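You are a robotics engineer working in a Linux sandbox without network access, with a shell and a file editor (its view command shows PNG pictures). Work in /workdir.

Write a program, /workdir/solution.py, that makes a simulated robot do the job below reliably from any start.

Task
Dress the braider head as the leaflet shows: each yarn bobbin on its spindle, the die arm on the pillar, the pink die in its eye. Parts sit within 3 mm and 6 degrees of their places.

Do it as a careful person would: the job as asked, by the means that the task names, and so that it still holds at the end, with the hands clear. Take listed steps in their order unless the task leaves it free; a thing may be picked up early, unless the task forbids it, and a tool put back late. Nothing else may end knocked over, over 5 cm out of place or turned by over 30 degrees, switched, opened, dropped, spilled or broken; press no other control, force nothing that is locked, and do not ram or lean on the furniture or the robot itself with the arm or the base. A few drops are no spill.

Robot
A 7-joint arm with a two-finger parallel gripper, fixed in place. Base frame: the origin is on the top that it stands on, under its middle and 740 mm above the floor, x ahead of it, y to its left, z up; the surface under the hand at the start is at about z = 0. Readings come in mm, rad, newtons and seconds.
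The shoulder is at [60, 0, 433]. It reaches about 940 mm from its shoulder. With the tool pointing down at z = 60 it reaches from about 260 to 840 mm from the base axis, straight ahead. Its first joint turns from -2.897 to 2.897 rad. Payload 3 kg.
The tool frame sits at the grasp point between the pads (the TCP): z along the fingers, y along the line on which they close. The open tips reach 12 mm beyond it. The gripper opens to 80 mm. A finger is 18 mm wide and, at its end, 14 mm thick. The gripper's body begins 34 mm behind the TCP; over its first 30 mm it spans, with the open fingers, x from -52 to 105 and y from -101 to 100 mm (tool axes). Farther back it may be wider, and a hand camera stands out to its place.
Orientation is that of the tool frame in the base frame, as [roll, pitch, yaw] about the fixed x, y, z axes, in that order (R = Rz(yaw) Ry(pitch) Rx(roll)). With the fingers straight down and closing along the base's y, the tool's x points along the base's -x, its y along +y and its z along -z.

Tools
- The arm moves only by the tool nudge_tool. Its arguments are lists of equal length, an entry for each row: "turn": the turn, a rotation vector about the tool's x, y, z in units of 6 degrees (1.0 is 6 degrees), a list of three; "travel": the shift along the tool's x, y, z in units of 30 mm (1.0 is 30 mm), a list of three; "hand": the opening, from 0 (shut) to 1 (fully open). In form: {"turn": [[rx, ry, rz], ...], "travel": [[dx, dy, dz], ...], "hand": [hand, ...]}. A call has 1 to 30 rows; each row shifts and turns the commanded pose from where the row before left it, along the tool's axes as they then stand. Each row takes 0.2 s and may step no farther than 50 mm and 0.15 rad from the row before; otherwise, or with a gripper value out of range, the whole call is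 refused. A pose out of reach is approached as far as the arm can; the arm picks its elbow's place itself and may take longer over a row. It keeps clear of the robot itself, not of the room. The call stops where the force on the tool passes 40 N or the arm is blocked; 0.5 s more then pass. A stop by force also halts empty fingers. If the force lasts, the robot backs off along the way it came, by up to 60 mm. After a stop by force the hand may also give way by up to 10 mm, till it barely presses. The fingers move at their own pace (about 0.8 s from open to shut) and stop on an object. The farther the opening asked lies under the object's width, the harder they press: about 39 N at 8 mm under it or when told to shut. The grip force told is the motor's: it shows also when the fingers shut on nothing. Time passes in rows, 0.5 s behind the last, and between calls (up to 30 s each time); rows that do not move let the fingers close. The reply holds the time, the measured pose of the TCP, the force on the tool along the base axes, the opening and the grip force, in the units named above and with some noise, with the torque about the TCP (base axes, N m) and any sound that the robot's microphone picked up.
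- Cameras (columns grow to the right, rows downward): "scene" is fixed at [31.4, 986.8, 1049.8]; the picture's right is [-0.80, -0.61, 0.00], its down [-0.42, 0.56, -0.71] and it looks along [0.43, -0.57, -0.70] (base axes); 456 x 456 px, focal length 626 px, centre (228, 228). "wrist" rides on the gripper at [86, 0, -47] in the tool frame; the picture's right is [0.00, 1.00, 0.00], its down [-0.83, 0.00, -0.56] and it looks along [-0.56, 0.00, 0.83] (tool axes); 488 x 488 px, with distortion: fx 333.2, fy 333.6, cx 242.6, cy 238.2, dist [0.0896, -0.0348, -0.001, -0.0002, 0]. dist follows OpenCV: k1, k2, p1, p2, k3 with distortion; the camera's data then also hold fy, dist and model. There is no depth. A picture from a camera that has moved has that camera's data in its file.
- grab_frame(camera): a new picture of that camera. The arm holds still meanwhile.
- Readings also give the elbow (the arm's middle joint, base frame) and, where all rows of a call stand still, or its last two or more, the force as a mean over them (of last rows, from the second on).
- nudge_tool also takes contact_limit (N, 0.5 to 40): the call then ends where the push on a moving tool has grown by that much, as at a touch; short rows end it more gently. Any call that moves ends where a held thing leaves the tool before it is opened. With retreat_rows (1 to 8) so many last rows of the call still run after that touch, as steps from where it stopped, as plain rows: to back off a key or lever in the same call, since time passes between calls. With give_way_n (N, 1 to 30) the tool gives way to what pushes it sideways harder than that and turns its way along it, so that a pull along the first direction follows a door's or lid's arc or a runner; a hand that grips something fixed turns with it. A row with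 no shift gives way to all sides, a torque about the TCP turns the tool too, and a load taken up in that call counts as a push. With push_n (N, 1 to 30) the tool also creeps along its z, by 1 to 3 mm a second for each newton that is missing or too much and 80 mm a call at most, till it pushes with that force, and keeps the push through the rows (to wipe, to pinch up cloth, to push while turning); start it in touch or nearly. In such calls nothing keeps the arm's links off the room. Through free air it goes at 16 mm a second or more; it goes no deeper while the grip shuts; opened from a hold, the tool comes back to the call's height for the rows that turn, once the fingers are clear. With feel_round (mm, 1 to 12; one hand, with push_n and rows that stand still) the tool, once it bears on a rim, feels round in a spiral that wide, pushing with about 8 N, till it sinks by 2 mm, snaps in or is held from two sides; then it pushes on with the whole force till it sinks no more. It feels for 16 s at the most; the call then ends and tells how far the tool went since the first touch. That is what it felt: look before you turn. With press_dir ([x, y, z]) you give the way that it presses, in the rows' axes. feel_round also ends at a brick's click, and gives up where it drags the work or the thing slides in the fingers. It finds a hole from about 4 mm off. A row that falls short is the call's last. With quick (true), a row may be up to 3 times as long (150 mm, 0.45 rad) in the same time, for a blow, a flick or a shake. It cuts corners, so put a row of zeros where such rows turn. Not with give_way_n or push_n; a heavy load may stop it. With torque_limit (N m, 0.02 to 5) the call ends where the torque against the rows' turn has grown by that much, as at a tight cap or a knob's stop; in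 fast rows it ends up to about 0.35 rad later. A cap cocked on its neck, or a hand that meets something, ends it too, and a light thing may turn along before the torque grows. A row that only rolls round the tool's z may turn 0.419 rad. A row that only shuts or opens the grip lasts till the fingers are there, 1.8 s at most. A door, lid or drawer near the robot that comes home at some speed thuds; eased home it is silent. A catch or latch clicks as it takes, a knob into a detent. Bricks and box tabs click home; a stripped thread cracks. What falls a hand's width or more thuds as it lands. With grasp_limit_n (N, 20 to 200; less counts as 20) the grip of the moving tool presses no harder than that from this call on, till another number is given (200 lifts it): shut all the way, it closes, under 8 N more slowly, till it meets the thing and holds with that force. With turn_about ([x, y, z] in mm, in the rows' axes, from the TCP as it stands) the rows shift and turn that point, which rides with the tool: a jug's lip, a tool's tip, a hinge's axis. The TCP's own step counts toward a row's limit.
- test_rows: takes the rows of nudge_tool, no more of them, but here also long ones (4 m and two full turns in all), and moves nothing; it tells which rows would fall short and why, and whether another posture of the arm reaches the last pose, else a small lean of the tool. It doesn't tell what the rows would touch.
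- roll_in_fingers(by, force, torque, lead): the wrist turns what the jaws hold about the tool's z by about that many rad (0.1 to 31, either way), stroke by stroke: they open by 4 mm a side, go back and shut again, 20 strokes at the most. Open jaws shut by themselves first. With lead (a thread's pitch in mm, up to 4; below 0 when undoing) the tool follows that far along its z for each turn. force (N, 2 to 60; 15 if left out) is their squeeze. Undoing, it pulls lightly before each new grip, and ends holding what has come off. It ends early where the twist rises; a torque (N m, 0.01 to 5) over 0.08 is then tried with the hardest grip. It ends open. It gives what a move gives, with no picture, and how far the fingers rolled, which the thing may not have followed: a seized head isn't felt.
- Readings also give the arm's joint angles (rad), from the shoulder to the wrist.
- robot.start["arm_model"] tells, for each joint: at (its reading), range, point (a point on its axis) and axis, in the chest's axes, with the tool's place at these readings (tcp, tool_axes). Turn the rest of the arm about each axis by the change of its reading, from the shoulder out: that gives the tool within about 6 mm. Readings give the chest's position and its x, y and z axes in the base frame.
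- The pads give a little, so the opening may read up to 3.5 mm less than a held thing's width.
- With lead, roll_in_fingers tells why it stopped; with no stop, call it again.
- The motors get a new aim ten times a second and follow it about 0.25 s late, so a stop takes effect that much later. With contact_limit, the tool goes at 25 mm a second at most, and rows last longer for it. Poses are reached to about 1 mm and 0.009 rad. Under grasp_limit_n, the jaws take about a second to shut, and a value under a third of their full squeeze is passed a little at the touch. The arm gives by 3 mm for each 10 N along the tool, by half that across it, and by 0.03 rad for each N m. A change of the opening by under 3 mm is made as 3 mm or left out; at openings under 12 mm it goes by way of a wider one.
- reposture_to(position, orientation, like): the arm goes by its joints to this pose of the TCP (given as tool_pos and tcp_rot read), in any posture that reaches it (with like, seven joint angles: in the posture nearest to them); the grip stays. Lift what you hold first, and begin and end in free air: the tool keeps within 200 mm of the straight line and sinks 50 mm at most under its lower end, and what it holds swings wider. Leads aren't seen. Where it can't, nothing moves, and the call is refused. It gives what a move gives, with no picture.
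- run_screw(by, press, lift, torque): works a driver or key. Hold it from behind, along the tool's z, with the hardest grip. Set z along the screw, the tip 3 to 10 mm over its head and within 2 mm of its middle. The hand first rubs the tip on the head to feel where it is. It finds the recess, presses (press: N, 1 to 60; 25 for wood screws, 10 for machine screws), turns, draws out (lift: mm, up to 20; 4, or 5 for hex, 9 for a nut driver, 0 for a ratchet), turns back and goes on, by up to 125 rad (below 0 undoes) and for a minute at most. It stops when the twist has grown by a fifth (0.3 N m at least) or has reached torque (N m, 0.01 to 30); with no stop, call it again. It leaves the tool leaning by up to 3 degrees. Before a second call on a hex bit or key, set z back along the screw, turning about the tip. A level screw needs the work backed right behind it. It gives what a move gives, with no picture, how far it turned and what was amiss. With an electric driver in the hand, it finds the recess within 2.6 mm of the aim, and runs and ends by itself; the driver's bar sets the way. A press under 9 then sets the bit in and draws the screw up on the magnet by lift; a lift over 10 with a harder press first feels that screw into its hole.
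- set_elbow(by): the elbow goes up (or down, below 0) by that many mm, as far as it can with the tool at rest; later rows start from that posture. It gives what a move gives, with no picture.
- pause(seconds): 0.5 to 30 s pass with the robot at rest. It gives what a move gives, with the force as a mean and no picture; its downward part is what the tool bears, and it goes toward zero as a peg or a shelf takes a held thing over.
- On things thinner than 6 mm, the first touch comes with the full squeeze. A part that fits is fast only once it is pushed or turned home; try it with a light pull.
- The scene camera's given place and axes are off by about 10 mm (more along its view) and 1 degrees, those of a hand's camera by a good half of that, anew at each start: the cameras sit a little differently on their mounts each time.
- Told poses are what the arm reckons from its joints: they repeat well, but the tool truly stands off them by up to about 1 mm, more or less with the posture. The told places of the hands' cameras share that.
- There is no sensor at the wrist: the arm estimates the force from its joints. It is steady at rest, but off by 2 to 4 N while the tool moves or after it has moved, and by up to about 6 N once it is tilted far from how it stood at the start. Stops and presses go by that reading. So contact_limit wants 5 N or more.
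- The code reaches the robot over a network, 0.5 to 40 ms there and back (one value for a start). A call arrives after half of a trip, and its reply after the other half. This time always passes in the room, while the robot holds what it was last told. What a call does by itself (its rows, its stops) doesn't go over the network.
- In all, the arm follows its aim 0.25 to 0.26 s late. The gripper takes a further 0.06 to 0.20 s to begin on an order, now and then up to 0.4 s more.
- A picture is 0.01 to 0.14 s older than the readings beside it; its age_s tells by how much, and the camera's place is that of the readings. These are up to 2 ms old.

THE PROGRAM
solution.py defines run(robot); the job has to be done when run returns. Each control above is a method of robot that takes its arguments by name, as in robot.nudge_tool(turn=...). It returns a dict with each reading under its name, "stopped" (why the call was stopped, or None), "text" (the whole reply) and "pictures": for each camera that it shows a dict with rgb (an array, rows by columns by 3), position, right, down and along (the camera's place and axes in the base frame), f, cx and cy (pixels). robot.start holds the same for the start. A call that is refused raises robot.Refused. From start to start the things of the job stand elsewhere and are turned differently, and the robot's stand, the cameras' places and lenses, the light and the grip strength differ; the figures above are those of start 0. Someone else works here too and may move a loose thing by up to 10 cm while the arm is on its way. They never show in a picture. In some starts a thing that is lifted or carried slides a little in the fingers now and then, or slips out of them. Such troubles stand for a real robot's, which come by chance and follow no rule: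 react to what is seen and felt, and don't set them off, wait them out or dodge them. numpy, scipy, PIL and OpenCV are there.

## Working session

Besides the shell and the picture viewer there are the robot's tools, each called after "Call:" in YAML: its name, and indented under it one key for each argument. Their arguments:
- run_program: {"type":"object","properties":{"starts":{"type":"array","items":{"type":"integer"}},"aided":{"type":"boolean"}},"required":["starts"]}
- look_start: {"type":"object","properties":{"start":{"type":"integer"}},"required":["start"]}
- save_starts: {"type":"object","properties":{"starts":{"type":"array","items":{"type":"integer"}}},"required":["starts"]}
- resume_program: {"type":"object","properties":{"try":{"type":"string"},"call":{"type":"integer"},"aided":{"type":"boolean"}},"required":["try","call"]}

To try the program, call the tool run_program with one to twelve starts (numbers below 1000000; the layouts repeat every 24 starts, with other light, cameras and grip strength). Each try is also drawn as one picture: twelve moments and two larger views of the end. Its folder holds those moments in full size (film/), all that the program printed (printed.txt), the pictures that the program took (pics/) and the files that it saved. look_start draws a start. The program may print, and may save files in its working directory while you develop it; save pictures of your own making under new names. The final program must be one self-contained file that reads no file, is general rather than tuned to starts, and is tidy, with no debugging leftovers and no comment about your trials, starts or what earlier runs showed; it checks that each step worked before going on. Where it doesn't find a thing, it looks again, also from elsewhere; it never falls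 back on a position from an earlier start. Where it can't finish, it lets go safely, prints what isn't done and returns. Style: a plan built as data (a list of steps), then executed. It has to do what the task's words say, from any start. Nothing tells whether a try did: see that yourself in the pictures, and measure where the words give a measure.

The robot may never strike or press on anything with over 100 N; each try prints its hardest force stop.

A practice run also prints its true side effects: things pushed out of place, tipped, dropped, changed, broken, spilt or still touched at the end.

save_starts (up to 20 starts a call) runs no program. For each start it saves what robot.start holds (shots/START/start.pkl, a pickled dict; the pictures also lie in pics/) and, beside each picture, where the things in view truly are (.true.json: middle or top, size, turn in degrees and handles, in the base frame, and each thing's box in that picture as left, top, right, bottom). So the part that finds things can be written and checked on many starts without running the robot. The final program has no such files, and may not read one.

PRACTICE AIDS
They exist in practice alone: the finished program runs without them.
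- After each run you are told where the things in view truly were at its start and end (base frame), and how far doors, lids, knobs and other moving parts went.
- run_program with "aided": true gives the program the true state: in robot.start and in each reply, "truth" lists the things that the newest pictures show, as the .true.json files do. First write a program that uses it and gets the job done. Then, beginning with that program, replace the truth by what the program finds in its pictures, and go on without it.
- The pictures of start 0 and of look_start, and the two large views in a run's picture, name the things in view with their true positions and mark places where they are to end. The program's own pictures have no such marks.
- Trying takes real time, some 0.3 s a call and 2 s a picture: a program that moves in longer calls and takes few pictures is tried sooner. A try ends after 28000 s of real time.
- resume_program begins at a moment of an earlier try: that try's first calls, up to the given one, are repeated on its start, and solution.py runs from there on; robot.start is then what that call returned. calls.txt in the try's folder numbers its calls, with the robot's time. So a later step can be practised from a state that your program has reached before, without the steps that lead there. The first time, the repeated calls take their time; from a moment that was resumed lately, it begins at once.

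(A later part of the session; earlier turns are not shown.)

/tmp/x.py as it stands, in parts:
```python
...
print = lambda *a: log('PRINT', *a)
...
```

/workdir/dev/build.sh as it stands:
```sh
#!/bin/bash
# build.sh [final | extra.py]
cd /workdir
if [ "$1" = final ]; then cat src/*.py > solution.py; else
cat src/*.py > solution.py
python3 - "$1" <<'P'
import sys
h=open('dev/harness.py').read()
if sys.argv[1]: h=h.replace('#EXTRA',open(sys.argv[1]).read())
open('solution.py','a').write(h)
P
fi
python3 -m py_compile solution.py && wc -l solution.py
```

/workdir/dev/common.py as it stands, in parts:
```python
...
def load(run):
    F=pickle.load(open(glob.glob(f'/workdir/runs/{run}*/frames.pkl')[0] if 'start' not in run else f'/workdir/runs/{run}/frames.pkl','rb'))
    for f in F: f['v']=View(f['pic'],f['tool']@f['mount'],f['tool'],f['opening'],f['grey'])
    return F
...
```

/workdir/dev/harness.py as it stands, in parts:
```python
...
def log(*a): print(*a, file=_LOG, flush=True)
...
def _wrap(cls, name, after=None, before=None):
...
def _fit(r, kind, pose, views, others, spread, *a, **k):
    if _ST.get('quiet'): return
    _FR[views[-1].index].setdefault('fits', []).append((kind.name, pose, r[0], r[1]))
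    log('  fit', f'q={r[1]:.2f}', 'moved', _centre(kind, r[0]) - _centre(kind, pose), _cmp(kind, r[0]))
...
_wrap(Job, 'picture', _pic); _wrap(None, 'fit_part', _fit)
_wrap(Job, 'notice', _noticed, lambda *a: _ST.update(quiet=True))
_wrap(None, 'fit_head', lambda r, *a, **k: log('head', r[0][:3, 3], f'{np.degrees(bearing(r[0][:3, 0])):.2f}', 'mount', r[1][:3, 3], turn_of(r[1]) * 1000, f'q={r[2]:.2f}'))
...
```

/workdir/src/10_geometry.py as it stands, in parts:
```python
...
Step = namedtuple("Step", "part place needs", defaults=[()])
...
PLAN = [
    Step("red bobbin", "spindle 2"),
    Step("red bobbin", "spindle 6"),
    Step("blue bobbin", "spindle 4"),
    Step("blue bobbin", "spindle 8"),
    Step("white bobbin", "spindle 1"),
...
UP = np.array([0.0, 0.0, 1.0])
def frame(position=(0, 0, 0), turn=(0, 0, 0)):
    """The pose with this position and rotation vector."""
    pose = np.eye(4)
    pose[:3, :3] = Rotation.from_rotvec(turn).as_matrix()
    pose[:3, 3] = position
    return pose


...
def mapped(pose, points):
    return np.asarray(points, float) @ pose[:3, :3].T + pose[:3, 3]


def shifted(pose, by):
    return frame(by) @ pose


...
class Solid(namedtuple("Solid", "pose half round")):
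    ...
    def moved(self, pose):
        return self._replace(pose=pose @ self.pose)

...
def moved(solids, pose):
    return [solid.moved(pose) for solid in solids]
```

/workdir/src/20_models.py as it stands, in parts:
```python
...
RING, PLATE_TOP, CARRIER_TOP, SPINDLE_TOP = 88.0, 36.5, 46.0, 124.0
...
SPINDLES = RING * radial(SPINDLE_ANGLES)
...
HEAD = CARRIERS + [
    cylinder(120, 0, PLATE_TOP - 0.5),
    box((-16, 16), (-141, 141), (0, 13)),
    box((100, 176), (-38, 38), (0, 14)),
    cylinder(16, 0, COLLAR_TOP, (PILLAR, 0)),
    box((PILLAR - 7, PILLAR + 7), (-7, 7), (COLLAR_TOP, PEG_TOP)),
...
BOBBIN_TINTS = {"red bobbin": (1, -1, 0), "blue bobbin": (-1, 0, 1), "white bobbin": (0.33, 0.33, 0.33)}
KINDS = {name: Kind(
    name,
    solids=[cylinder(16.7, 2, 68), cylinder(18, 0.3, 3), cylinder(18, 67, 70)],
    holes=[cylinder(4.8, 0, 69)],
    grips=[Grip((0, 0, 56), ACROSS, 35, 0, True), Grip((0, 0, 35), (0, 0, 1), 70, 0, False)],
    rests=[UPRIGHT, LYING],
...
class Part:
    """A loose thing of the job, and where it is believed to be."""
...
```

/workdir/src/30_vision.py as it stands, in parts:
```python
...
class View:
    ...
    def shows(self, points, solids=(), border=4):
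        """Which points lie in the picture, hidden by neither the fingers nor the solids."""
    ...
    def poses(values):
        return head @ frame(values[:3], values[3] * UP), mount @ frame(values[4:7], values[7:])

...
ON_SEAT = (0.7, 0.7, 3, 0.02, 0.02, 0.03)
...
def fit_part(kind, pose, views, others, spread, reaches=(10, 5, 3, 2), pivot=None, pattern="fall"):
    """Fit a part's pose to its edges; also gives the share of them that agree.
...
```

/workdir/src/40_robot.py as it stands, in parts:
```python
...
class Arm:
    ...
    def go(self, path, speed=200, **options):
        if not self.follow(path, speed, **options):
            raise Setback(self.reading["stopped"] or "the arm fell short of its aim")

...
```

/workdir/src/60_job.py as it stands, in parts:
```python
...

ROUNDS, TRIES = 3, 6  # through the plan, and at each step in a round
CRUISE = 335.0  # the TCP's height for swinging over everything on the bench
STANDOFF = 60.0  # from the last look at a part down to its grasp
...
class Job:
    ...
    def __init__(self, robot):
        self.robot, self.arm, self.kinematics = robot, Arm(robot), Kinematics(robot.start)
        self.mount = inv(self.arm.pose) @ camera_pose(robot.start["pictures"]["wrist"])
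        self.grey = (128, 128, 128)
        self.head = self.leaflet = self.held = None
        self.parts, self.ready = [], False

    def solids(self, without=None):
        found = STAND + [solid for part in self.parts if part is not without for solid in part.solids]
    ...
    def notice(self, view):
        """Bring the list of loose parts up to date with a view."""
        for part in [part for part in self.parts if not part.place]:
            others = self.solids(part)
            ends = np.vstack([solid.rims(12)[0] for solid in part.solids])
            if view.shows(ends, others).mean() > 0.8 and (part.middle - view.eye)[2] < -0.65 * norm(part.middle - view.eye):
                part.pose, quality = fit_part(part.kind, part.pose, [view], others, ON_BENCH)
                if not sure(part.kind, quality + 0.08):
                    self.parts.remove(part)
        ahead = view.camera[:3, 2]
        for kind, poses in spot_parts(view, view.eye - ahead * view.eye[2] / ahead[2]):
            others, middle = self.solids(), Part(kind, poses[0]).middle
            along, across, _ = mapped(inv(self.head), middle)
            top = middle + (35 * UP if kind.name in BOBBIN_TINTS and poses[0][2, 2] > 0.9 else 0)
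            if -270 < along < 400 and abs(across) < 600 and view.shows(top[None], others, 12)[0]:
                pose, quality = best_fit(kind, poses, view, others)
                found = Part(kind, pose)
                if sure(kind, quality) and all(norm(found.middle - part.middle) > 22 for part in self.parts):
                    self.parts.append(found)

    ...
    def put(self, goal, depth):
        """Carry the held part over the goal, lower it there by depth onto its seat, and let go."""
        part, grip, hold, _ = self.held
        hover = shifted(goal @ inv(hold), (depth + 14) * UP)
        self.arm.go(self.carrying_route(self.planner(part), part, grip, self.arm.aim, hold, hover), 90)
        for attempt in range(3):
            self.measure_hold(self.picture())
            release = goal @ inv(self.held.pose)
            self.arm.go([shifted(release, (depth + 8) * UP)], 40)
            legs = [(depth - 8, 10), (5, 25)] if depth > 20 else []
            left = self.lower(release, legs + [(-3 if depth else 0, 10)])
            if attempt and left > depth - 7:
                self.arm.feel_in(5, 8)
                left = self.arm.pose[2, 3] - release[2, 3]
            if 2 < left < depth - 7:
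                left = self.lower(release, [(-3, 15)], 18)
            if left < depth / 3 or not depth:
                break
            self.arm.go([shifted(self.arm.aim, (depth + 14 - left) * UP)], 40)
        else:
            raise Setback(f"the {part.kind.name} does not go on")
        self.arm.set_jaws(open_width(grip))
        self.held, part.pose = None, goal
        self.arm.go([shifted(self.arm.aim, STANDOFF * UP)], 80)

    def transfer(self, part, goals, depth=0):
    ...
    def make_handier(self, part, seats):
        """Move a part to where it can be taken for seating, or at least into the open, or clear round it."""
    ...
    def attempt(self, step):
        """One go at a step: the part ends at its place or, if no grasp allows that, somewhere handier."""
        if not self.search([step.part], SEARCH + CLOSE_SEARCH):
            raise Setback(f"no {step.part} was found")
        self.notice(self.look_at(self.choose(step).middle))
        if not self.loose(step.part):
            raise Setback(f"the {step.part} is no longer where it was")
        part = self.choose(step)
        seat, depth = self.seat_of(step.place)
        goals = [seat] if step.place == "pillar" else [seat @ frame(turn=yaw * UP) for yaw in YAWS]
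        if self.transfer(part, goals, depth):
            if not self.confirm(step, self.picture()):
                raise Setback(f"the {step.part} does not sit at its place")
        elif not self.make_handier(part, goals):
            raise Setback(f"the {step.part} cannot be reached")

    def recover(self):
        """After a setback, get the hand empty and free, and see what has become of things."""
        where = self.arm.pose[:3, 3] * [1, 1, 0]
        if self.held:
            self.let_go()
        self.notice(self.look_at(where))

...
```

Call:
run_program:
  starts: [25,27,29,31,34]
  aided: true

```text
start 25: the program crashed; ended at 0 s after 0 calls; force stops 0; side effects: none; picture: runs/015_start25/film.png
truly, at the start (base frame, mm): yarn bobbin middle [285.0, -726.0, 35.0], turned -52.0 degrees; yarn bobbin middle [293.0, -632.0, 35.0], turned 44.0 degrees; yarn bobbin middle [378.0, -311.0, 35.0], turned 82.0 degrees; yarn bobbin middle [403.0, -580.0, 35.0], turned -47.0 degrees; yarn bobbin middle [380.0, -210.0, 35.0], turned 53.0 degrees; yarn bobbin middle [377.0, -784.0, 35.0], turned 140.0 degrees; yarn bobbin middle [201.0, -770.0, 35.0], turned -129.0 degrees; yarn bobbin middle [376.0, -437.0, 35.0], turned -26.0 degrees; die arm middle [240.0, -168.0, 12.0], turned -114.0 degrees; braiding die middle [89.0, -272.0, 14.0], turned 143.0 degrees
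truly, at the end (base frame, mm): yarn bobbin middle [285.0, -726.0, 35.0], turned -52.0 degrees; yarn bobbin middle [293.0, -632.0, 35.0], turned 44.0 degrees; yarn bobbin middle [378.0, -311.0, 35.0], turned 82.0 degrees; yarn bobbin middle [403.0, -580.0, 35.0], turned -47.0 degrees; yarn bobbin middle [380.0, -210.0, 35.0], turned 53.0 degrees; yarn bobbin middle [377.0, -784.0, 35.0], turned 140.0 degrees; yarn bobbin middle [201.0, -770.0, 35.0], turned -129.0 degrees; yarn bobbin middle [376.0, -437.0, 35.0], turned -26.0 degrees; die arm middle [240.0, -168.0, 12.0], turned -114.0 degrees; braiding die middle [89.0, -272.0, 14.0], turned 143.0 degrees
Traceback (most recent call last):
  File "solution.py", line 1528, in run
    try: _run(p)
         ~~~~^^^
  File "solution.py", line 1522, in run
    try: _run0(robot)
         ~~~~~^^^^^^^
  File "solution.py", line 1406, in run
    job.take_stock()
    ~~~~~~~~~~~~~~^^
  File "solution.py", line 1094, in take_stock
    views = [self.find_head()] + self.head_views(HIGH_LOOKS)
             ~~~~~~~~~~~~~~^^
  File "solution.py", line 1054, in find_head
    guess, _ = spot_head(View(scene, camera_pose(scene)), (350, 0), 750)
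               ~~~~~~~~~^^^^^^^^^^^^^^^^^^^^^^^^^^^^^^^^^^^^^^^^^^^^^^^^
  File "solution.py", line 1453, in g
    if after: after(r, *a, **k)
              ~~~~~^^^^^^^^^^^^
  File "solution.py", line 1470, in <lambda>
    _wrap(None, 'spot_head', lambda r, *a: log('spot_head', r[0][:2, 3], f'{r[1]:.1f}'))
                                           ~~~^^^^^^^^^^^^^^^^^^^^^^^^^^^^^^^^^^^^^^^^^
  File "solution.py", line 1423, in log
    def log(*a): print(*a, file=_LOG, flush=True)
                 ~~~~~^^^^^^^^^^^^^^^^^^^^^^^^^^^
TypeError: <lambda>() got an unexpected keyword argument 'file'

During handling of the above exception, another exception occurred:

Traceback (most recent call last):
  File "solution.py", line 1529, in run
    except Exception: log(_tb.format_exc()); print('CRASH', _tb.format_exc()[-300:])
                      ~~~^^^^^^^^^^^^^^^^^^
  File "solution.py", line 1423, in log
    def log(*a): print(*a, file=_LOG, flush=True)
                 ~~~~~^^^^^^^^^^^^^^^^^^^^^^^^^^^
TypeError: <lambda>() got an unexpected keyword argument 'file'

During handling of the above exception, another exception occurred:

Traceback (most recent call last):
  File "solution.py", line 1531, in run
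    _pk.dump(_FR, open('frames.pkl', 'wb')); log('cpu', _tm.process_time() - t, 'calls', p.n)
                                             ~~~^^^^^^^^^^^^^^^^^^^^^^^^^^^^^^^^^^^^^^^^^^^^^
  File "solution.py", line 1423, in log
    def log(*a): print(*a, file=_LOG, flush=True)
                 ~~~~~^^^^^^^^^^^^^^^^^^^^^^^^^^^
TypeError: <lambda>() got an unexpected keyword argument 'file'

start 27: the program crashed; ended at 0 s after 0 calls; force stops 0; side effects: none; picture: runs/015_start27/film.png
truly, at the start (base frame, mm): yarn bobbin middle [366.0, -215.0, 35.0], turned 93.0 degrees; yarn bobbin middle [568.0, -639.0, 35.0], turned -134.0 degrees; yarn bobbin middle [126.0, -353.0, 35.0], turned 52.0 degrees; yarn bobbin middle [641.0, -542.0, 35.0], turned -16.0 degrees; yarn bobbin middle [329.0, -139.0, 35.0], turned -44.0 degrees; yarn bobbin middle [486.0, -491.0, 35.0], turned 161.0 degrees; yarn bobbin middle [484.0, -699.0, 35.0], turned 49.0 degrees; yarn bobbin middle [235.0, -142.0, 35.0], turned -138.0 degrees; die arm middle [66.0, -284.0, 12.0], turned -20.0 degrees; braiding die middle [265.0, -52.0, 14.0], turned -157.0 degrees
truly, at the end (base frame, mm): yarn bobbin middle [366.0, -215.0, 35.0], turned 93.0 degrees; yarn bobbin middle [568.0, -639.0, 35.0], turned -134.0 degrees; yarn bobbin middle [126.0, -353.0, 35.0], turned 52.0 degrees; yarn bobbin middle [641.0, -542.0, 35.0], turned -16.0 degrees; yarn bobbin middle [329.0, -139.0, 35.0], turned -44.0 degrees; yarn bobbin middle [486.0, -491.0, 35.0], turned 161.0 degrees; yarn bobbin middle [484.0, -699.0, 35.0], turned 49.0 degrees; yarn bobbin middle [235.0, -142.0, 35.0], turned -138.0 degrees; die arm middle [66.0, -284.0, 12.0], turned -20.0 degrees; braiding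 die middle [265.0, -52.0, 14.0], turned -157.0 degrees
Traceback (most recent call last):
  File "solution.py", line 1528, in run
    try: _run(p)
         ~~~~^^^
  File "solution.py", line 1522, in run
    try: _run0(robot)
         ~~~~~^^^^^^^
  File "solution.py", line 1406, in run
    job.take_stock()
    ~~~~~~~~~~~~~~^^
  File "solution.py", line 1094, in take_stock
    views = [self.find_head()] + self.head_views(HIGH_LOOKS)
             ~~~~~~~~~~~~~~^^
  File "solution.py", line 1054, in find_head
    guess, _ = spot_head(View(scene, camera_pose(scene)), (350, 0), 750)
               ~~~~~~~~~^^^^^^^^^^^^^^^^^^^^^^^^^^^^^^^^^^^^^^^^^^^^^^^^
  File "solution.py", line 1453, in g
    if after: after(r, *a, **k)
              ~~~~~^^^^^^^^^^^^
  File "solution.py", line 1470, in <lambda>
    _wrap(None, 'spot_head', lambda r, *a: log('spot_head', r[0][:2, 3], f'{r[1]:.1f}'))
                                           ~~~^^^^^^^^^^^^^^^^^^^^^^^^^^^^^^^^^^^^^^^^^
  File "solution.py", line 1423, in log
    def log(*a): print(*a, file=_LOG, flush=True)
                 ~~~~~^^^^^^^^^^^^^^^^^^^^^^^^^^^
TypeError: <lambda>() got an unexpected keyword argument 'file'

During handling of the above exception, another exception occurred:

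Traceback (most recent call last):
  File "solution.py", line 1529, in run
    except Exception: log(_tb.format_exc()); print('CRASH', _tb.format_exc()[-300:])
                      ~~~^^^^^^^^^^^^^^^^^^
  File "solution.py", line 1423, in log
    def log(*a): print(*a, file=_LOG, flush=True)
                 ~~~~~^^^^^^^^^^^^^^^^^^^^^^^^^^^
TypeError: <lambda>() got an unexpected keyword argument 'file'

During handling of the above exception, another exception occurred:

Traceback (most recent call last):
  File "solution.py", line 1531, in run
    _pk.dump(_FR, open('frames.pkl', 'wb')); log('cpu', _tm.process_time() - t, 'calls', p.n)
                                             ~~~^^^^^^^^^^^^^^^^^^^^^^^^^^^^^^^^^^^^^^^^^^^^^
  File "solution.py", line 1423, in log
    def log(*a): print(*a, file=_LOG, flush=True)
                 ~~~~~^^^^^^^^^^^^^^^^^^^^^^^^^^^
TypeError: <lambda>() got an unexpected keyword argument 'file'

start 29: the program crashed; ended at 0 s after 0 calls; force stops 0; side effects: none; picture: runs/015_start29/film.png
truly, at the start (base frame, mm): yarn bobbin middle [623.0, -377.0, 35.0], turned 132.0 degrees; yarn bobbin middle [619.0, -507.0, 35.0], turned 37.0 degrees; yarn bobbin middle [343.0, -118.0, 35.0], turned 45.0 degrees; yarn bobbin middle [661.0, -450.0, 35.0], turned 17.0 degrees; yarn bobbin middle [266.0, 37.0, 35.0], turned -143.0 degrees; yarn bobbin middle [532.0, -464.0, 35.0], turned -97.0 degrees; yarn bobbin middle [731.0, -437.0, 35.0], turned 43.0 degrees; yarn bobbin middle [386.0, -20.0, 35.0], turned -38.0 degrees; die arm middle [552.0, -143.0, 12.0], turned 35.0 degrees; braiding die middle [275.0, -167.0, 14.0], turned -138.0 degrees; braider leaflet middle [490.0, -690.0, 133.0], turned 141.0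 degrees
truly, at the end (base frame, mm): yarn bobbin middle [623.0, -377.0, 35.0], turned 132.0 degrees; yarn bobbin middle [619.0, -507.0, 35.0], turned 37.0 degrees; yarn bobbin middle [343.0, -118.0, 35.0], turned 45.0 degrees; yarn bobbin middle [661.0, -450.0, 35.0], turned 17.0 degrees; yarn bobbin middle [266.0, 37.0, 35.0], turned -143.0 degrees; yarn bobbin middle [532.0, -464.0, 35.0], turned -97.0 degrees; yarn bobbin middle [731.0, -437.0, 35.0], turned 43.0 degrees; yarn bobbin middle [386.0, -20.0, 35.0], turned -38.0 degrees; die arm middle [552.0, -143.0, 12.0], turned 35.0 degrees; braiding die middle [275.0, -167.0, 14.0], turned -138.0 degrees; braider leaflet middle [490.0, -690.0, 133.0], turned 141.0 degrees
Traceback (most recent call last):
  File "solution.py", line 1528, in run
    try: _run(p)
         ~~~~^^^
  File "solution.py", line 1522, in run
    try: _run0(robot)
         ~~~~~^^^^^^^
  File "solution.py", line 1406, in run
    job.take_stock()
    ~~~~~~~~~~~~~~^^
  File "solution.py", line 1094, in take_stock
    views = [self.find_head()] + self.head_views(HIGH_LOOKS)
             ~~~~~~~~~~~~~~^^
  File "solution.py", line 1054, in find_head
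    guess, _ = spot_head(View(scene, camera_pose(scene)), (350, 0), 750)
               ~~~~~~~~~^^^^^^^^^^^^^^^^^^^^^^^^^^^^^^^^^^^^^^^^^^^^^^^^
  File "solution.py", line 1453, in g
    if after: after(r, *a, **k)
              ~~~~~^^^^^^^^^^^^
  File "solution.py", line 1470, in <lambda>
    _wrap(None, 'spot_head', lambda r, *a: log('spot_head', r[0][:2, 3], f'{r[1]:.1f}'))
                                           ~~~^^^^^^^^^^^^^^^^^^^^^^^^^^^^^^^^^^^^^^^^^
  File "solution.py", line 1423, in log
    def log(*a): print(*a, file=_LOG, flush=True)
                 ~~~~~^^^^^^^^^^^^^^^^^^^^^^^^^^^
TypeError: <lambda>() got an unexpected keyword argument 'file'

During handling of the above exception, another exception occurred:

Traceback (most recent call last):
  File "solution.py", line 1529, in run
    except Exception: log(_tb.format_exc()); print('CRASH', _tb.format_exc()[-300:])
                      ~~~^^^^^^^^^^^^^^^^^^
  File "solution.py", line 1423, in log
    def log(*a): print(*a, file=_LOG, flush=True)
                 ~~~~~^^^^^^^^^^^^^^^^^^^^^^^^^^^
TypeError: <lambda>() got an unexpected keyword argument 'file'

During handling of the above exception, another exception occurred:

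Traceback (most recent call last):
  File "solution.py", line 1531, in run
    _pk.dump(_FR, open('frames.pkl', 'wb')); log('cpu', _tm.process_time() - t, 'calls', p.n)
                                             ~~~^^^^^^^^^^^^^^^^^^^^^^^^^^^^^^^^^^^^^^^^^^^^^
  File "solution.py", line 1423, in log
    def log(*a): print(*a, file=_LOG, flush=True)
                 ~~~~~^^^^^^^^^^^^^^^^^^^^^^^^^^^
TypeError: <lambda>() got an unexpected keyword argument 'file'

start 31: the program crashed; ended at 0 s after 0 calls; force stops 0; side effects: none; picture: runs/015_start31/film.png
truly, at the start (base frame, mm): yarn bobbin middle [416.0, 428.0, 35.0], turned 130.0 degrees; yarn bobbin middle [846.0, 338.0, 35.0], turned 32.0 degrees; yarn bobbin middle [319.0, 448.0, 35.0], turned 37.0 degrees; yarn bobbin middle [598.0, 200.0, 35.0], turned 92.0 degrees; yarn bobbin middle [34.0, 319.0, 35.0], turned 61.0 degrees; yarn bobbin middle [514.0, 415.0, 35.0], turned -159.0 degrees; yarn bobbin middle [591.0, 434.0, 35.0], turned -66.0 degrees; yarn bobbin middle [219.0, 459.0, 35.0], turned -67.0 degrees; die arm middle [190.0, 336.0, 12.0], turned 62.0 degrees; braiding die middle [243.0, 222.0, 14.0], turned -178.0 degrees
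truly, at the end (base frame, mm): yarn bobbin middle [416.0, 428.0, 35.0], turned 130.0 degrees; yarn bobbin middle [846.0, 338.0, 35.0], turned 32.0 degrees; yarn bobbin middle [319.0, 448.0, 35.0], turned 37.0 degrees; yarn bobbin middle [598.0, 200.0, 35.0], turned 92.0 degrees; yarn bobbin middle [34.0, 319.0, 35.0], turned 61.0 degrees; yarn bobbin middle [514.0, 415.0, 35.0], turned -159.0 degrees; yarn bobbin middle [591.0, 434.0, 35.0], turned -66.0 degrees; yarn bobbin middle [219.0, 459.0, 35.0], turned -67.0 degrees; die arm middle [190.0, 336.0, 12.0], turned 62.0 degrees; braiding die middle [243.0, 222.0, 14.0], turned -178.0 degrees
Traceback (most recent call last):
  File "solution.py", line 1528, in run
    try: _run(p)
         ~~~~^^^
  File "solution.py", line 1522, in run
    try: _run0(robot)
         ~~~~~^^^^^^^
  File "solution.py", line 1406, in run
    job.take_stock()
    ~~~~~~~~~~~~~~^^
  File "solution.py", line 1094, in take_stock
    views = [self.find_head()] + self.head_views(HIGH_LOOKS)
             ~~~~~~~~~~~~~~^^
  File "solution.py", line 1054, in find_head
    guess, _ = spot_head(View(scene, camera_pose(scene)), (350, 0), 750)
               ~~~~~~~~~^^^^^^^^^^^^^^^^^^^^^^^^^^^^^^^^^^^^^^^^^^^^^^^^
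  File "solution.py", line 1453, in g
    if after: after(r, *a, **k)
              ~~~~~^^^^^^^^^^^^
  File "solution.py", line 1470, in <lambda>
    _wrap(None, 'spot_head', lambda r, *a: log('spot_head', r[0][:2, 3], f'{r[1]:.1f}'))
                                           ~~~^^^^^^^^^^^^^^^^^^^^^^^^^^^^^^^^^^^^^^^^^
  File "solution.py", line 1423, in log
    def log(*a): print(*a, file=_LOG, flush=True)
                 ~~~~~^^^^^^^^^^^^^^^^^^^^^^^^^^^
TypeError: <lambda>() got an unexpected keyword argument 'file'

During handling of the above exception, another exception occurred:

Traceback (most recent call last):
  File "solution.py", line 1529, in run
    except Exception: log(_tb.format_exc()); print('CRASH', _tb.format_exc()[-300:])
                      ~~~^^^^^^^^^^^^^^^^^^
  File "solution.py", line 1423, in log
    def log(*a): print(*a, file=_LOG, flush=True)
                 ~~~~~^^^^^^^^^^^^^^^^^^^^^^^^^^^
TypeError: <lambda>() got an unexpected keyword argument 'file'

During handling of the above exception, another exception occurred:

Traceback (most recent call last):
  File "solution.py", line 1531, in run
    _pk.dump(_FR, open('frames.pkl', 'wb')); log('cpu', _tm.process_time() - t, 'calls', p.n)
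                                             ~~~^^^^^^^^^^^^^^^^^^^^^^^^^^^^^^^^^^^^^^^^^^^^^
  File "solution.py", line 1423, in log
    def log(*a): print(*a, file=_LOG, flush=True)
                 ~~~~~^^^^^^^^^^^^^^^^^^^^^^^^^^^
TypeError: <lambda>() got an unexpected keyword argument 'file'

start 34: the program crashed; ended at 0 s after 0 calls; force stops 0; side effects: none; picture: runs/015_start34/film.png
truly, at the start (base frame, mm): yarn bobbin middle [705.0, -349.0, 35.0], turned 124.0 degrees; yarn bobbin middle [611.0, -220.0, 35.0], turned -169.0 degrees; yarn bobbin middle [167.0, -272.0, 35.0], turned 47.0 degrees; yarn bobbin middle [679.0, -250.0, 35.0], turned -104.0 degrees; yarn bobbin middle [482.0, -30.0, 35.0], turned 3.0 degrees; yarn bobbin middle [430.0, -393.0, 35.0], turned -25.0 degrees; yarn bobbin middle [786.0, -348.0, 35.0], turned 42.0 degrees; yarn bobbin middle [345.0, 102.0, 35.0], turned 109.0 degrees; die arm middle [244.0, 46.0, 12.0], turned -106.0 degrees; braiding die middle [243.0, 196.0, 14.0], turned 128.0 degrees
truly, at the end (base frame, mm): yarn bobbin middle [705.0, -349.0, 35.0], turned 124.0 degrees; yarn bobbin middle [611.0, -220.0, 35.0], turned -169.0 degrees; yarn bobbin middle [167.0, -272.0, 35.0], turned 47.0 degrees; yarn bobbin middle [679.0, -250.0, 35.0], turned -104.0 degrees; yarn bobbin middle [482.0, -30.0, 35.0], turned 3.0 degrees; yarn bobbin middle [430.0, -393.0, 35.0], turned -25.0 degrees; yarn bobbin middle [786.0, -348.0, 35.0], turned 42.0 degrees; yarn bobbin middle [345.0, 102.0, 35.0], turned 109.0 degrees; die arm middle [244.0, 46.0, 12.0], turned -106.0 degrees; braiding die middle [243.0, 196.0, 14.0], turned 128.0 degrees
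Traceback (most recent call last):
  File "solution.py", line 1528, in run
    try: _run(p)
         ~~~~^^^
  File "solution.py", line 1522, in run
    try: _run0(robot)
         ~~~~~^^^^^^^
  File "solution.py", line 1406, in run
    job.take_stock()
    ~~~~~~~~~~~~~~^^
  File "solution.py", line 1094, in take_stock
    views = [self.find_head()] + self.head_views(HIGH_LOOKS)
             ~~~~~~~~~~~~~~^^
  File "solution.py", line 1054, in find_head
    guess, _ = spot_head(View(scene, camera_pose(scene)), (350, 0), 750)
               ~~~~~~~~~^^^^^^^^^^^^^^^^^^^^^^^^^^^^^^^^^^^^^^^^^^^^^^^^
  File "solution.py", line 1453, in g
    if after: after(r, *a, **k)
              ~~~~~^^^^^^^^^^^^
  File "solution.py", line 1470, in <lambda>
    _wrap(None, 'spot_head', lambda r, *a: log('spot_head', r[0][:2, 3], f'{r[1]:.1f}'))
                                           ~~~^^^^^^^^^^^^^^^^^^^^^^^^^^^^^^^^^^^^^^^^^
  File "solution.py", line 1423, in log
    def log(*a): print(*a, file=_LOG, flush=True)
                 ~~~~~^^^^^^^^^^^^^^^^^^^^^^^^^^^
TypeError: <lambda>() got an unexpected keyword argument 'file'

During handling of the above exception, another exception occurred:

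Traceback (most recent call last):
  File "solution.py", line 1529, in run
    except Exception: log(_tb.format_exc()); print('CRASH', _tb.format_exc()[-300:])
                      ~~~^^^^^^^^^^^^^^^^^^
  File "solution.py", line 1423, in log
    def log(*a): print(*a, file=_LOG, flush=True)
                 ~~~~~^^^^^^^^^^^^^^^^^^^^^^^^^^^
TypeError: <lambda>() got an unexpected keyword argument 'file'

During handling of the above exception, another exception occurred:

Traceback (most recent call last):
  File "solution.py", line 1531, in run
    _pk.dump(_FR, open('frames.pkl', 'wb')); log('cpu', _tm.process_time() - t, 'calls', p.n)
                                             ~~~^^^^^^^^^^^^^^^^^^^^^^^^^^^^^^^^^^^^^^^^^^^^^
  File "solution.py", line 1423, in log
    def log(*a): print(*a, file=_LOG, flush=True)
                 ~~~~~^^^^^^^^^^^^^^^^^^^^^^^^^^^
TypeError: <lambda>() got an unexpected keyword argument 'file'
```

```bash
cd /workdir; sed -i "s/^def log(\*a): print(\*a, file=_LOG, flush=True)/import builtins\ndef log(*a): builtins.print(*a, file=_LOG, flush=True)/; s/log(_tb.format_exc()); print('CRASH'/log(_tb.format_exc()); builtins.print('CRASH'/" dev/harness.py; dev/build.sh /tmp/x.py
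```

```text
1532 solution.py
```

Call:
run_program:
  starts: [34]
  aided: true

```text
start 34: the program ran to its end; ended at 1185 s after 669 calls; force stops 0; side effects: none; picture: runs/016_start34/film.png
truly, at the start (base frame, mm): yarn bobbin middle [705.0, -349.0, 35.0], turned 124.0 degrees; yarn bobbin middle [611.0, -220.0, 35.0], turned -169.0 degrees; yarn bobbin middle [167.0, -272.0, 35.0], turned 47.0 degrees; yarn bobbin middle [679.0, -250.0, 35.0], turned -104.0 degrees; yarn bobbin middle [482.0, -30.0, 35.0], turned 3.0 degrees; yarn bobbin middle [430.0, -393.0, 35.0], turned -25.0 degrees; yarn bobbin middle [786.0, -348.0, 35.0], turned 42.0 degrees; yarn bobbin middle [345.0, 102.0, 35.0], turned 109.0 degrees; die arm middle [244.0, 46.0, 12.0], turned -106.0 degrees; braiding die middle [243.0, 196.0, 14.0], turned 128.0 degrees
truly, at the end (base frame, mm): yarn bobbin middle [521.0, -245.0, 81.0], turned 126.0 degrees; yarn bobbin middle [522.0, -178.0, 81.0], turned 131.0 degrees; yarn bobbin middle [473.0, -291.0, 81.0], turned 136.0 degrees; yarn bobbin middle [359.0, -177.0, 81.0], turned 18.0 degrees; yarn bobbin middle [358.0, -244.0, 81.0], turned 114.0 degrees; yarn bobbin middle [474.0, -129.0, 81.0], turned 61.0 degrees; yarn bobbin middle [406.0, -129.0, 81.0], turned 59.0 degrees; die arm middle [388.0, -263.0, 146.0], turned 135.0 degrees; braiding die middle [632.0, -275.0, 14.0], turned 160.0 degrees; braider leaflet middle [304.0, -536.0, 133.0], turned 135.0 degrees
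die t180@207:ok5 t180@215:FAIL6
```

```bash
cd /workdir; cat > dev/ev.sh <<'E'
#!/bin/bash
# ev.sh run "from-pattern" n : events only
awk -v p="$2" '$0~p{f=1} f' /workdir/runs/$1/log.txt | grep -E "^DROP|^STEP|^SETBACK in attempt|noticed|hold |fit q|^REVIEW|CRASH|moves [0-9]" | awk '/moves/{n++; last=$0; next} {if(n) print last, "x" n; n=0; print}' | sed -E "s/STEP Step.*place='([^']*)'.*/STEP \1/; s/ +/ /g; s/moved \[[^]]*\] //; s/'//g; s/(DROP.{0,12}).*centre: (\[[^]]*\]).*tilt: ([0-9]+).*/\1 \2 t\3/; s/hold .* NOW/hold/; s/trueyaw.*//" | cut -c1-${4:-120} | head -${3:-60}
E
chmod +x dev/ev.sh; dev/ev.sh 016_start34 "^DROP" 90
```

```text
DROP die {name:  [281.0, -79.0, 14.0] t180
STEP eye
 noticed [die[283, -79, 14]]
 moves 211 [4.0/24/0/24, 4.0/24/0/24, 4.0/8/0/24] x1
 fit q=0.46 die [281.2 -79.2 14. ] tilt 0.0 ERR [ 0.2 -0.2 -0. ] truetilt 180 
 fit q=0.21 die [278.9 -78.3 11.5] tilt 72.8 ERR [-2.1 0.7 -2.5] truetilt 180 
 fit q=0.23 die [280.4 -77.1 11.5] tilt 72.8 ERR [-0.6 1.9 -2.5] truetilt 180 
 fit q=0.29 die [283.3 -75.6 11.5] tilt 72.8 ERR [ 2.3 3.4 -2.5] truetilt 180 
 fit q=0.34 die [286.7 -77.1 11.5] tilt 72.8 ERR [ 5.7 1.9 -2.5] truetilt 180 
 fit q=0.19 die [285.9 -81. 11.5] tilt 72.8 ERR [ 4.9 -2. -2.5] truetilt 180 
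 fit q=0.37 die [283.1 -84.5 11.5] tilt 72.8 ERR [ 2.1 -5.5 -2.5] truetilt 180 
 fit q=0.24 die [280. -82.9 11.5] tilt 72.8 ERR [-1. -3.9 -2.5] truetilt 180 
 fit q=0.32 die [279.2 -79.8 11.5] tilt 72.8 ERR [-1.8 -0.8 -2.5] truetilt 180 
 fit q=0.13 die [284.5 -80.1 12. ] tilt 90.0 ERR [ 3.5 -1.1 -2. ] truetilt 180 
 fit q=0.16 die [282.5 -82.2 12. ] tilt 90.0 ERR [ 1.5 -3.2 -2. ] truetilt 180 
 fit q=0.21 die [283.5 -75.8 12. ] tilt 90.0 ERR [ 2.5 3.2 -2. ] truetilt 180 
 fit q=0.28 die [285.6 -77.8 12. ] tilt 90.0 ERR [ 4.6 1.2 -2. ] truetilt 180 
 fit q=0.24 die [285.9 -81.3 12. ] tilt 90.0 ERR [ 4.9 -2.3 -2. ] truetilt 180 
 fit q=0.25 die [282.8 -83.2 12. ] tilt 90.0 ERR [ 1.8 -4.2 -2. ] truetilt 180 
 fit q=0.19 die [281.2 -82.1 12. ] tilt 90.0 ERR [ 0.2 -3.1 -2. ] truetilt 180 
 fit q=0.15 die [284.4 -78.5 12. ] tilt 90.0 ERR [ 3.4 0.5 -2. ] truetilt 180 
 fit q=0.75 die [281.3 -79.2 14. ] tilt 180.0 ERR [ 0.3 -0.2 -0. ] truetilt 180 
SETBACK in attempt the die does not lie as it seemed to
SETBACK in attempt the die does not lie as it seemed to
 noticed [die[281, -78, 14]]
STEP eye
 noticed [die[281, -79, 14]]
 moves 270 [3.6/8/0/24, 3.6/8/0/24, 3.8/24/0/24] x6
 fit q=0.80 die [281.2 -79. 13.9] tilt 179.9 ERR [ 0.2 -0. -0.1] truetilt 180 
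 fit q=0.38 die [280.3 -73.9 14. ] tilt 0.0 ERR [-0.7 5.1 -0. ] truetilt 180 
 fit q=0.22 die [279. -79.1 11.5] tilt 72.8 ERR [-2. -0.1 -2.5] truetilt 180 
 fit q=0.20 die [280.7 -78.2 11.5] tilt 72.8 ERR [-0.3 0.8 -2.5] truetilt 180 
 fit q=0.24 die [282. -78.5 11.5] tilt 72.8 ERR [ 1. 0.5 -2.5] truetilt 180 
 fit q=0.33 die [284.4 -79.3 11.5] tilt 72.8 ERR [ 3.4 -0.3 -2.5] truetilt 180 
 fit q=0.25 die [285.4 -80. 11.5] tilt 72.8 ERR [ 4.4 -1. -2.5] truetilt 180 
 fit q=0.38 die [282.4 -82.4 11.5] tilt 72.8 ERR [ 1.4 -3.4 -2.5] truetilt 180 
 fit q=0.31 die [280.6 -82.5 11.5] tilt 72.8 ERR [-0.4 -3.5 -2.5] truetilt 180 
 fit q=0.29 die [275.3 -79.7 11.5] tilt 72.8 ERR [-5.7 -0.7 -2.5] truetilt 180 
 fit q=0.21 die [281. -80.6 12. ] tilt 90.0 ERR [-0. -1.6 -2. ] truetilt 180 
 fit q=0.30 die [279.6 -75.6 12. ] tilt 90.0 ERR [-1.4 3.4 -2. ] truetilt 180 
 fit q=0.15 die [282.7 -78. 12. ] tilt 90.0 ERR [ 1.7 1. -2. ] truetilt 180 
 fit q=0.22 die [278.1 -79.2 12. ] tilt 90.0 ERR [-2.9 -0.2 -2. ] truetilt 180 
 fit q=0.14 die [282.8 -77. 12. ] tilt 90.0 ERR [ 1.8 2. -2. ] truetilt 180 
 fit q=0.28 die [282.1 -81.4 12. ] tilt 90.0 ERR [ 1.1 -2.4 -2. ] truetilt 180 
 fit q=0.17 die [281. -78.2 12. ] tilt 90.0 ERR [ 0. 0.8 -2. ] truetilt 180 
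 fit q=0.11 die [280.3 -76.2 12. ] tilt 90.0 ERR [-0.7 2.8 -2. ] truetilt 180 
 fit q=0.71 die [281.2 -79.4 14.3] tilt 176.8 ERR [ 1.2 -0.4 0.3] truetilt 180 
 fit q=0.73 die [ 589. -400.9 27.9] tilt 176.5 ERR [ 1. 0.1 -0.1] truetilt 180 
 fit q=0.73 die [ 589. -400.8 28. ] tilt 176.1 ERR [ 1. 0.2 -0. ] truetilt 180 
 hold die [ 588.8 -400.6 27.6] tilt 179.8 ERR [ 0.8 0.4 -0.4] truetilt 180 
STEP eye
 noticed [die[589, -401, 14]]
 moves 4 [5.6/16/0/31, 5.9/16/0/31, 6.4/24/0/31] x5
 fit q=0.86 die [ 589.7 -401.3 13.9] tilt 180.0 ERR [ 1.7 -0.3 -0.1] truetilt 180 
 fit q=0.23 die [ 589.1 -401.2 14. ] tilt 0.0 ERR [ 1.1 -0.2 0. ] truetilt 180 
 fit q=0.31 die [ 589.1 -401.2 11.4] tilt 72.8 ERR [ 1.1 -0.2 -2.6] truetilt 180 
 fit q=0.17 die [ 591.9 -399.7 11.5] tilt 72.7 ERR [ 3.9 1.3 -2.5] truetilt 180 
 fit q=0.27 die [ 589. -395.8 11.5] tilt 72.8 ERR [ 1. 5.2 -2.5] truetilt 180 
 fit q=0.28 die [ 591.4 -398.3 11.5] tilt 72.8 ERR [ 3.4 2.7 -2.5] truetilt 180 
 fit q=0.48 die [ 591.5 -402.2 11.5] tilt 72.8 ERR [ 3.5 -1.2 -2.5] truetilt 180 
 fit q=0.21 die [ 588.1 -405.4 11.5] tilt 72.8 ERR [ 0.1 -4.4 -2.5] truetilt 180 
 fit q=0.16 die [ 589.5 -404.6 11.5] tilt 72.8 ERR [ 1.5 -3.6 -2.5] truetilt 180 
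 fit q=0.25 die [ 589.1 -402.2 11.4] tilt 72.8 ERR [ 1.1 -1.2 -2.6] truetilt 180 
 fit q=0.43 die [ 588.7 -400.7 12. ] tilt 90.0 ERR [ 0.7 0.3 -2. ] truetilt 180 
 fit q=0.18 die [ 590.8 -400.5 12. ] tilt 90.0 ERR [ 2.8 0.5 -2. ] truetilt 180 
 fit q=0.10 die [ 589. -400.9 12. ] tilt 90.0 ERR [ 1. 0.1 -2. ] truetilt 180 
 fit q=0.24 die [ 591.3 -398.8 12. ] tilt 90.0 ERR [ 3.3 2.2 -2. ] truetilt 180 
 fit q=0.41 die [ 592. -402.1 12. ] tilt 90.0 ERR [ 4. -1.1 -2. ] truetilt 180 
 fit q=0.15 die [ 590.7 -403.4 12. ] tilt 90.0 ERR [ 2.7 -2.4 -2. ] truetilt 180 
 fit q=0.23 die [ 590.8 -398.5 12. ] tilt 90.0 ERR [ 2.8 2.5 -2. ] truetilt 180 
 fit q=0.27 die [ 588.6 -401.5 12. ] tilt 90.0 ERR [ 0.6 -0.5 -2. ] truetilt 180 
 fit q=0.27 die [ 589.7 -401.4 13. ] tilt 179.9 ERR [ 1.7 0.6 -1. ] truetilt 180 
 fit q=0.49 die [398.6 1.4 31.1] tilt 112.3 ERR [-1.4 0.4 0.1] truetilt 114 
 fit q=0.75 die [400.2 2.3 29.8] tilt 112.2 ERR [ 0.2 1.3 -1.2] truetilt 114 
 hold die [400.2 2.1 29.5] tilt 112.0 ERR [ 0.2 1.1 -1.5] truetilt 114 
STEP eye
 noticed [die[400, 11, 17], red b[515, -230, 35]]
 moves 8 [5.0/8/0/24, 5.0/8/0/24, 6.4/0/0/24] x52
 fit q=0.34 die [397.6 10.8 16.7] tilt 114.6 ERR [-3.4 -1.2 4.7] truetilt 90 
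 fit q=0.26 die [396.7 10.3 14. ] tilt 0.0 ERR [-4.3 -1.7 2. ] truetilt 90 
 fit q=0.17 die [398.7 12.1 11.5] tilt 72.8 ERR [-2.3 0.1 -0.5] truetilt 90 
 fit q=0.30 die [394.3 14.2 11.5] tilt 72.8 ERR [-6.7 2.2 -0.5] truetilt 90 
 fit q=0.25 die [400. 14.8 11.5] tilt 72.8 ERR [-1. 2.8 -0.5] truetilt 90 
 fit q=0.53 die [402.4 13.4 11.5] tilt 72.8 ERR [ 1.4 1.4 -0.5] truetilt 90 
 fit q=0.34 die [400.9 5.9 11.5] tilt 72.8 ERR [-0.1 -6.1 -0.5] truetilt 90 
 fit q=0.28 die [401. 8.4 11.5] tilt 72.8 ERR [-0. -3.6 -0.5] truetilt 90 
 fit q=0.24 die [399.3 11. 11.5] tilt 72.8 ERR [-1.7 -1. -0.5] truetilt 90 
 fit q=0.26 die [399.6 11.9 11.5] tilt 72.8 ERR [-1.4 -0.1 -0.5] truetilt 90 
 fit q=0.15 die [399.7 12.7 12. ] tilt 90.0 ERR [-1.3 0.7 -0. ] truetilt 90 
 fit q=0.18 die [395.7 11.7 12. ] tilt 90.0 ERR [-5.3 -0.3 -0. ] truetilt 90 
```

```bash
cd /workdir; python3 - <<'E'
def sub(f,a,b):
    s=open(f).read(); assert s.count(a)==1,(f,a,s.count(a)); open(f,'w').write(s.replace(a,b))
j='src/60_job.py'; h='dev/harness.py'
sub(h,"_wrap(Job, 'notice'","""def _best(r, kind, poses, view, *a):
    _ST['quiet'] = _ST['was']; _fit(r, kind, poses[0], [view], 0, 0)
_wrap(None, 'best_fit', _best, lambda *a: _ST.update(was=_ST.get('quiet'), quiet=True))
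_wrap(Job, 'notice'""")
sub(j,'ROUNDS, TRIES = 3, 6','ROUNDS, TRIES = 3, 10')
sub(j,'''            if -270 < along < 400 and abs(across) < 600 and view.shows(top[None], others, 12)[0]:
''','''            on_bench = -270 < along < 400 and abs(across) < 600 and np.hypot(along, across) > 122
            if on_bench and view.shows(top[None], others, 12)[0]:
''')
sub(j,'''        self.held, part.pose = None, goal
        self.arm.go([shifted(self.arm.aim, STANDOFF * UP)], 80)
''','''        self.held = None
        self.parts.remove(part)
        self.arm.go([shifted(self.arm.aim, STANDOFF * UP)], 80)
''')
sub(j,'''        elif not self.make_handier(part, goals):
            raise''','''        elif self.make_handier(part, goals):
            self.recover()
        else:
            raise''')
E
awk '/^DROP/{n++} n>=1' runs/016_start34/log.txt | grep -E "^DROP|^STEP|^SETBACK in attempt|noticed|hold |fit q=(0.[6-9]|1)" | sed -E "s/STEP Step.*place='([^']*)'.*/STEP \1/; s/ +/ /g; s/moved \[[^]]*\] //; s/'//g; s/hold .* NOW/hold/; s/trueyaw.*//" | cut -c1-100 | tail -42
```

```text
 noticed [red b[515, -230, 35], die[540, -400, 14]]
DROP die {name: braiding die, centre: [538.0, -402.0, 14.0], size: [24.0, 24.0, 28.0], yaw: 142.0, t
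STEP eye
 noticed [red b[515, -230, 35], die[539, -402, 14]]
 fit q=0.82 die [ 539.2 -401.5 14. ] tilt 180.0 ERR [ 1.2 0.5 -0. ] truetilt 180 
SETBACK in attempt the die does not lie as it seemed to
SETBACK in attempt the die does not lie as it seemed to
 noticed [red b[515, -230, 35], die[539, -401, 14]]
STEP eye
 noticed [red b[515, -230, 35], die[539, -401, 14]]
 fit q=0.82 die [ 538.7 -401.2 13.9] tilt 180.0 ERR [ 0.7 0.8 -0.1] truetilt 180 
 fit q=0.71 die [ 538.8 -400.9 14.6] tilt 176.7 ERR [0.8 1.1 0.6] truetilt 180 
 fit q=0.70 die [ 652.4 -252.8 28.8] tilt 177.2 ERR [0.4 1.2 0.8] truetilt 180 
 fit q=0.87 die [ 652.2 -252.4 28.7] tilt 178.2 ERR [0.2 1.6 0.7] truetilt 180 
 hold die [ 652.5 -252.6 28.1] tilt 175.2 ERR [0.5 1.4 0.1] truetilt 180 
STEP eye
 noticed [red b[515, -230, 35], die[653, -254, 14]]
 fit q=0.83 die [ 653.2 -254.3 14. ] tilt 180.0 ERR [ 0.2 0.7 -0. ] truetilt 180 
 fit q=0.80 die [ 653. -254.2 14.6] tilt 176.8 ERR [0. 0.8 0.6] truetilt 180 
 fit q=0.67 die [ 503.8 -401.3 25.8] tilt 175.6 ERR [-0.2 0.7 0.8] truetilt 180 
 hold die [ 504. -401.3 25.2] tilt 178.9 ERR [-0. 0.7 0.2] truetilt 180 
STEP eye
 noticed [red b[515, -230, 35], die[504, -401, 14]]
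 fit q=0.86 die [ 504.1 -401.4 14. ] tilt 180.0 ERR [ 1.1 0.6 -0. ] truetilt 180 
 fit q=0.71 die [ 504.1 -401.1 14.6] tilt 176.7 ERR [0.1 0.9 0.6] truetilt 180 
 fit q=0.73 die [ 631.3 -274.5 29.3] tilt 176.0 ERR [0.3 0.5 0.3] truetilt 180 
 fit q=0.77 die [ 631. -274.1 29.2] tilt 178.5 ERR [-0. 0.9 0.2] truetilt 180 
 hold die [ 631.6 -274.6 28.7] tilt 179.7 ERR [ 0.6 0.4 -0.3] truetilt 180 
STEP eye
 noticed [red b[515, -230, 35], die[632, -274, 14]]
 fit q=0.87 die [ 631.7 -274.7 14. ] tilt 180.0 ERR [ 0.7 0.3 -0. ] truetilt 180 
 fit q=0.82 die [ 631.4 -274.2 14.6] tilt 177.3 ERR [-0.6 0.8 0.6] truetilt 180 
 fit q=0.69 die [ 503.7 -400.9 28.6] tilt 174.9 ERR [0.7 0.1 0.6] truetilt 180 
 fit q=0.69 die [ 503.6 -400.8 28.5] tilt 175.6 ERR [0.6 0.2 0.5] truetilt 180 
 hold die [ 504.1 -401.3 28.1] tilt 177.8 ERR [ 1.1 -0.3 0.1] truetilt 180 
STEP eye
 noticed [red b[515, -230, 35], die[504, -401, 14]]
 fit q=0.85 die [ 504. -400.9 14. ] tilt 180.0 ERR [1. 0.1 0. ] truetilt 180 
 fit q=0.76 die [ 503.8 -400.7 14.5] tilt 176.8 ERR [0.8 1.3 0.5] truetilt 180 
 fit q=0.69 die [ 631.1 -274.4 28.8] tilt 176.0 ERR [0.1 0.6 0.8] truetilt 180 
 fit q=0.77 die [ 630.8 -274. 28.7] tilt 178.8 ERR [-0.2 1. 0.7] truetilt 180 
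 hold die [ 631. -274.2 28.3] tilt 175.6 ERR [0. 0.8 0.3] truetilt 180 
```

```bash
cd /workdir; cat > dev/fp.py <<'E'
exec(open('dev/common.py').read())
from multiprocessing import Pool
def one(run):
    F=load(run); H=F[-1]['head']; out=[]
    for k,f in enumerate(F):
        if k<13 or f['held'] or f['tool'][2,3]<150 or k%2: continue
        v=f['v']; parts=[Part(KINDS[n],p) for n,p,pl in f['parts']]
        T=[np.array(t['centre']) for t in f['truth'] if t['name']=='yarn bobbin' and 'centre' in t]
        for i in range(8):
            seat=H@frame(SPINDLES[i]+CARRIER_TOP*UP); c=mapped(seat,(0,0,35))
            d=c-v.eye
            if not v.shows(c[None],[],60)[0] or -d[2]<0.75*norm(d): continue
            full=any(norm(t-c)<6 for t in T)
            others=moved(HEAD,H)+[s for p in parts if norm(p.middle-c)>12 for s in p.solids]
            name=[s.part for s in PLAN if s.place==f'spindle {i+1}'][0]
            q=[fit_part(KINDS[name],shifted(seat,l*UP),[v],others,ON_SEAT)[1] for l in ((0,) if full else (0,7,14,35,56,77))]
            out.append((name,full,q[0],max(q),run,k))
    return out
R=sum(Pool(8).map(one,[f'011_start{s}' for s in (0,2,4,5,6,7,8,9,10,11)]),[])
for name in BOBBIN_TINTS:
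    for full in (0,1):
        q=np.array([r[3] for r in R if r[0]==name and r[1]==full]); print(name,full,len(q),np.percentile(q,[0,2,10,50,90,98,100]))
E
nproc; time python3 dev/fp.py
```

```text
2
red bobbin 0 14 [0. 0. 0. 0. 0. 0. 0.]
red bobbin 1 64 [0.8  0.8  0.83 0.91 0.98 1.   1.  ]
blue bobbin 0 16 [0. 0. 0. 0. 0. 0. 0.]
blue bobbin 1 51 [0.72 0.75 0.77 0.86 0.97 0.99 1.  ]
white bobbin 0 80 [0.   0.   0.11 0.18 0.28 0.34 0.36]
white bobbin 1 80 [0.44 0.52 0.57 0.74 0.92 0.98 1.  ]
real	0m12.830s
user	0m19.314s
sys	0m4.278s
```

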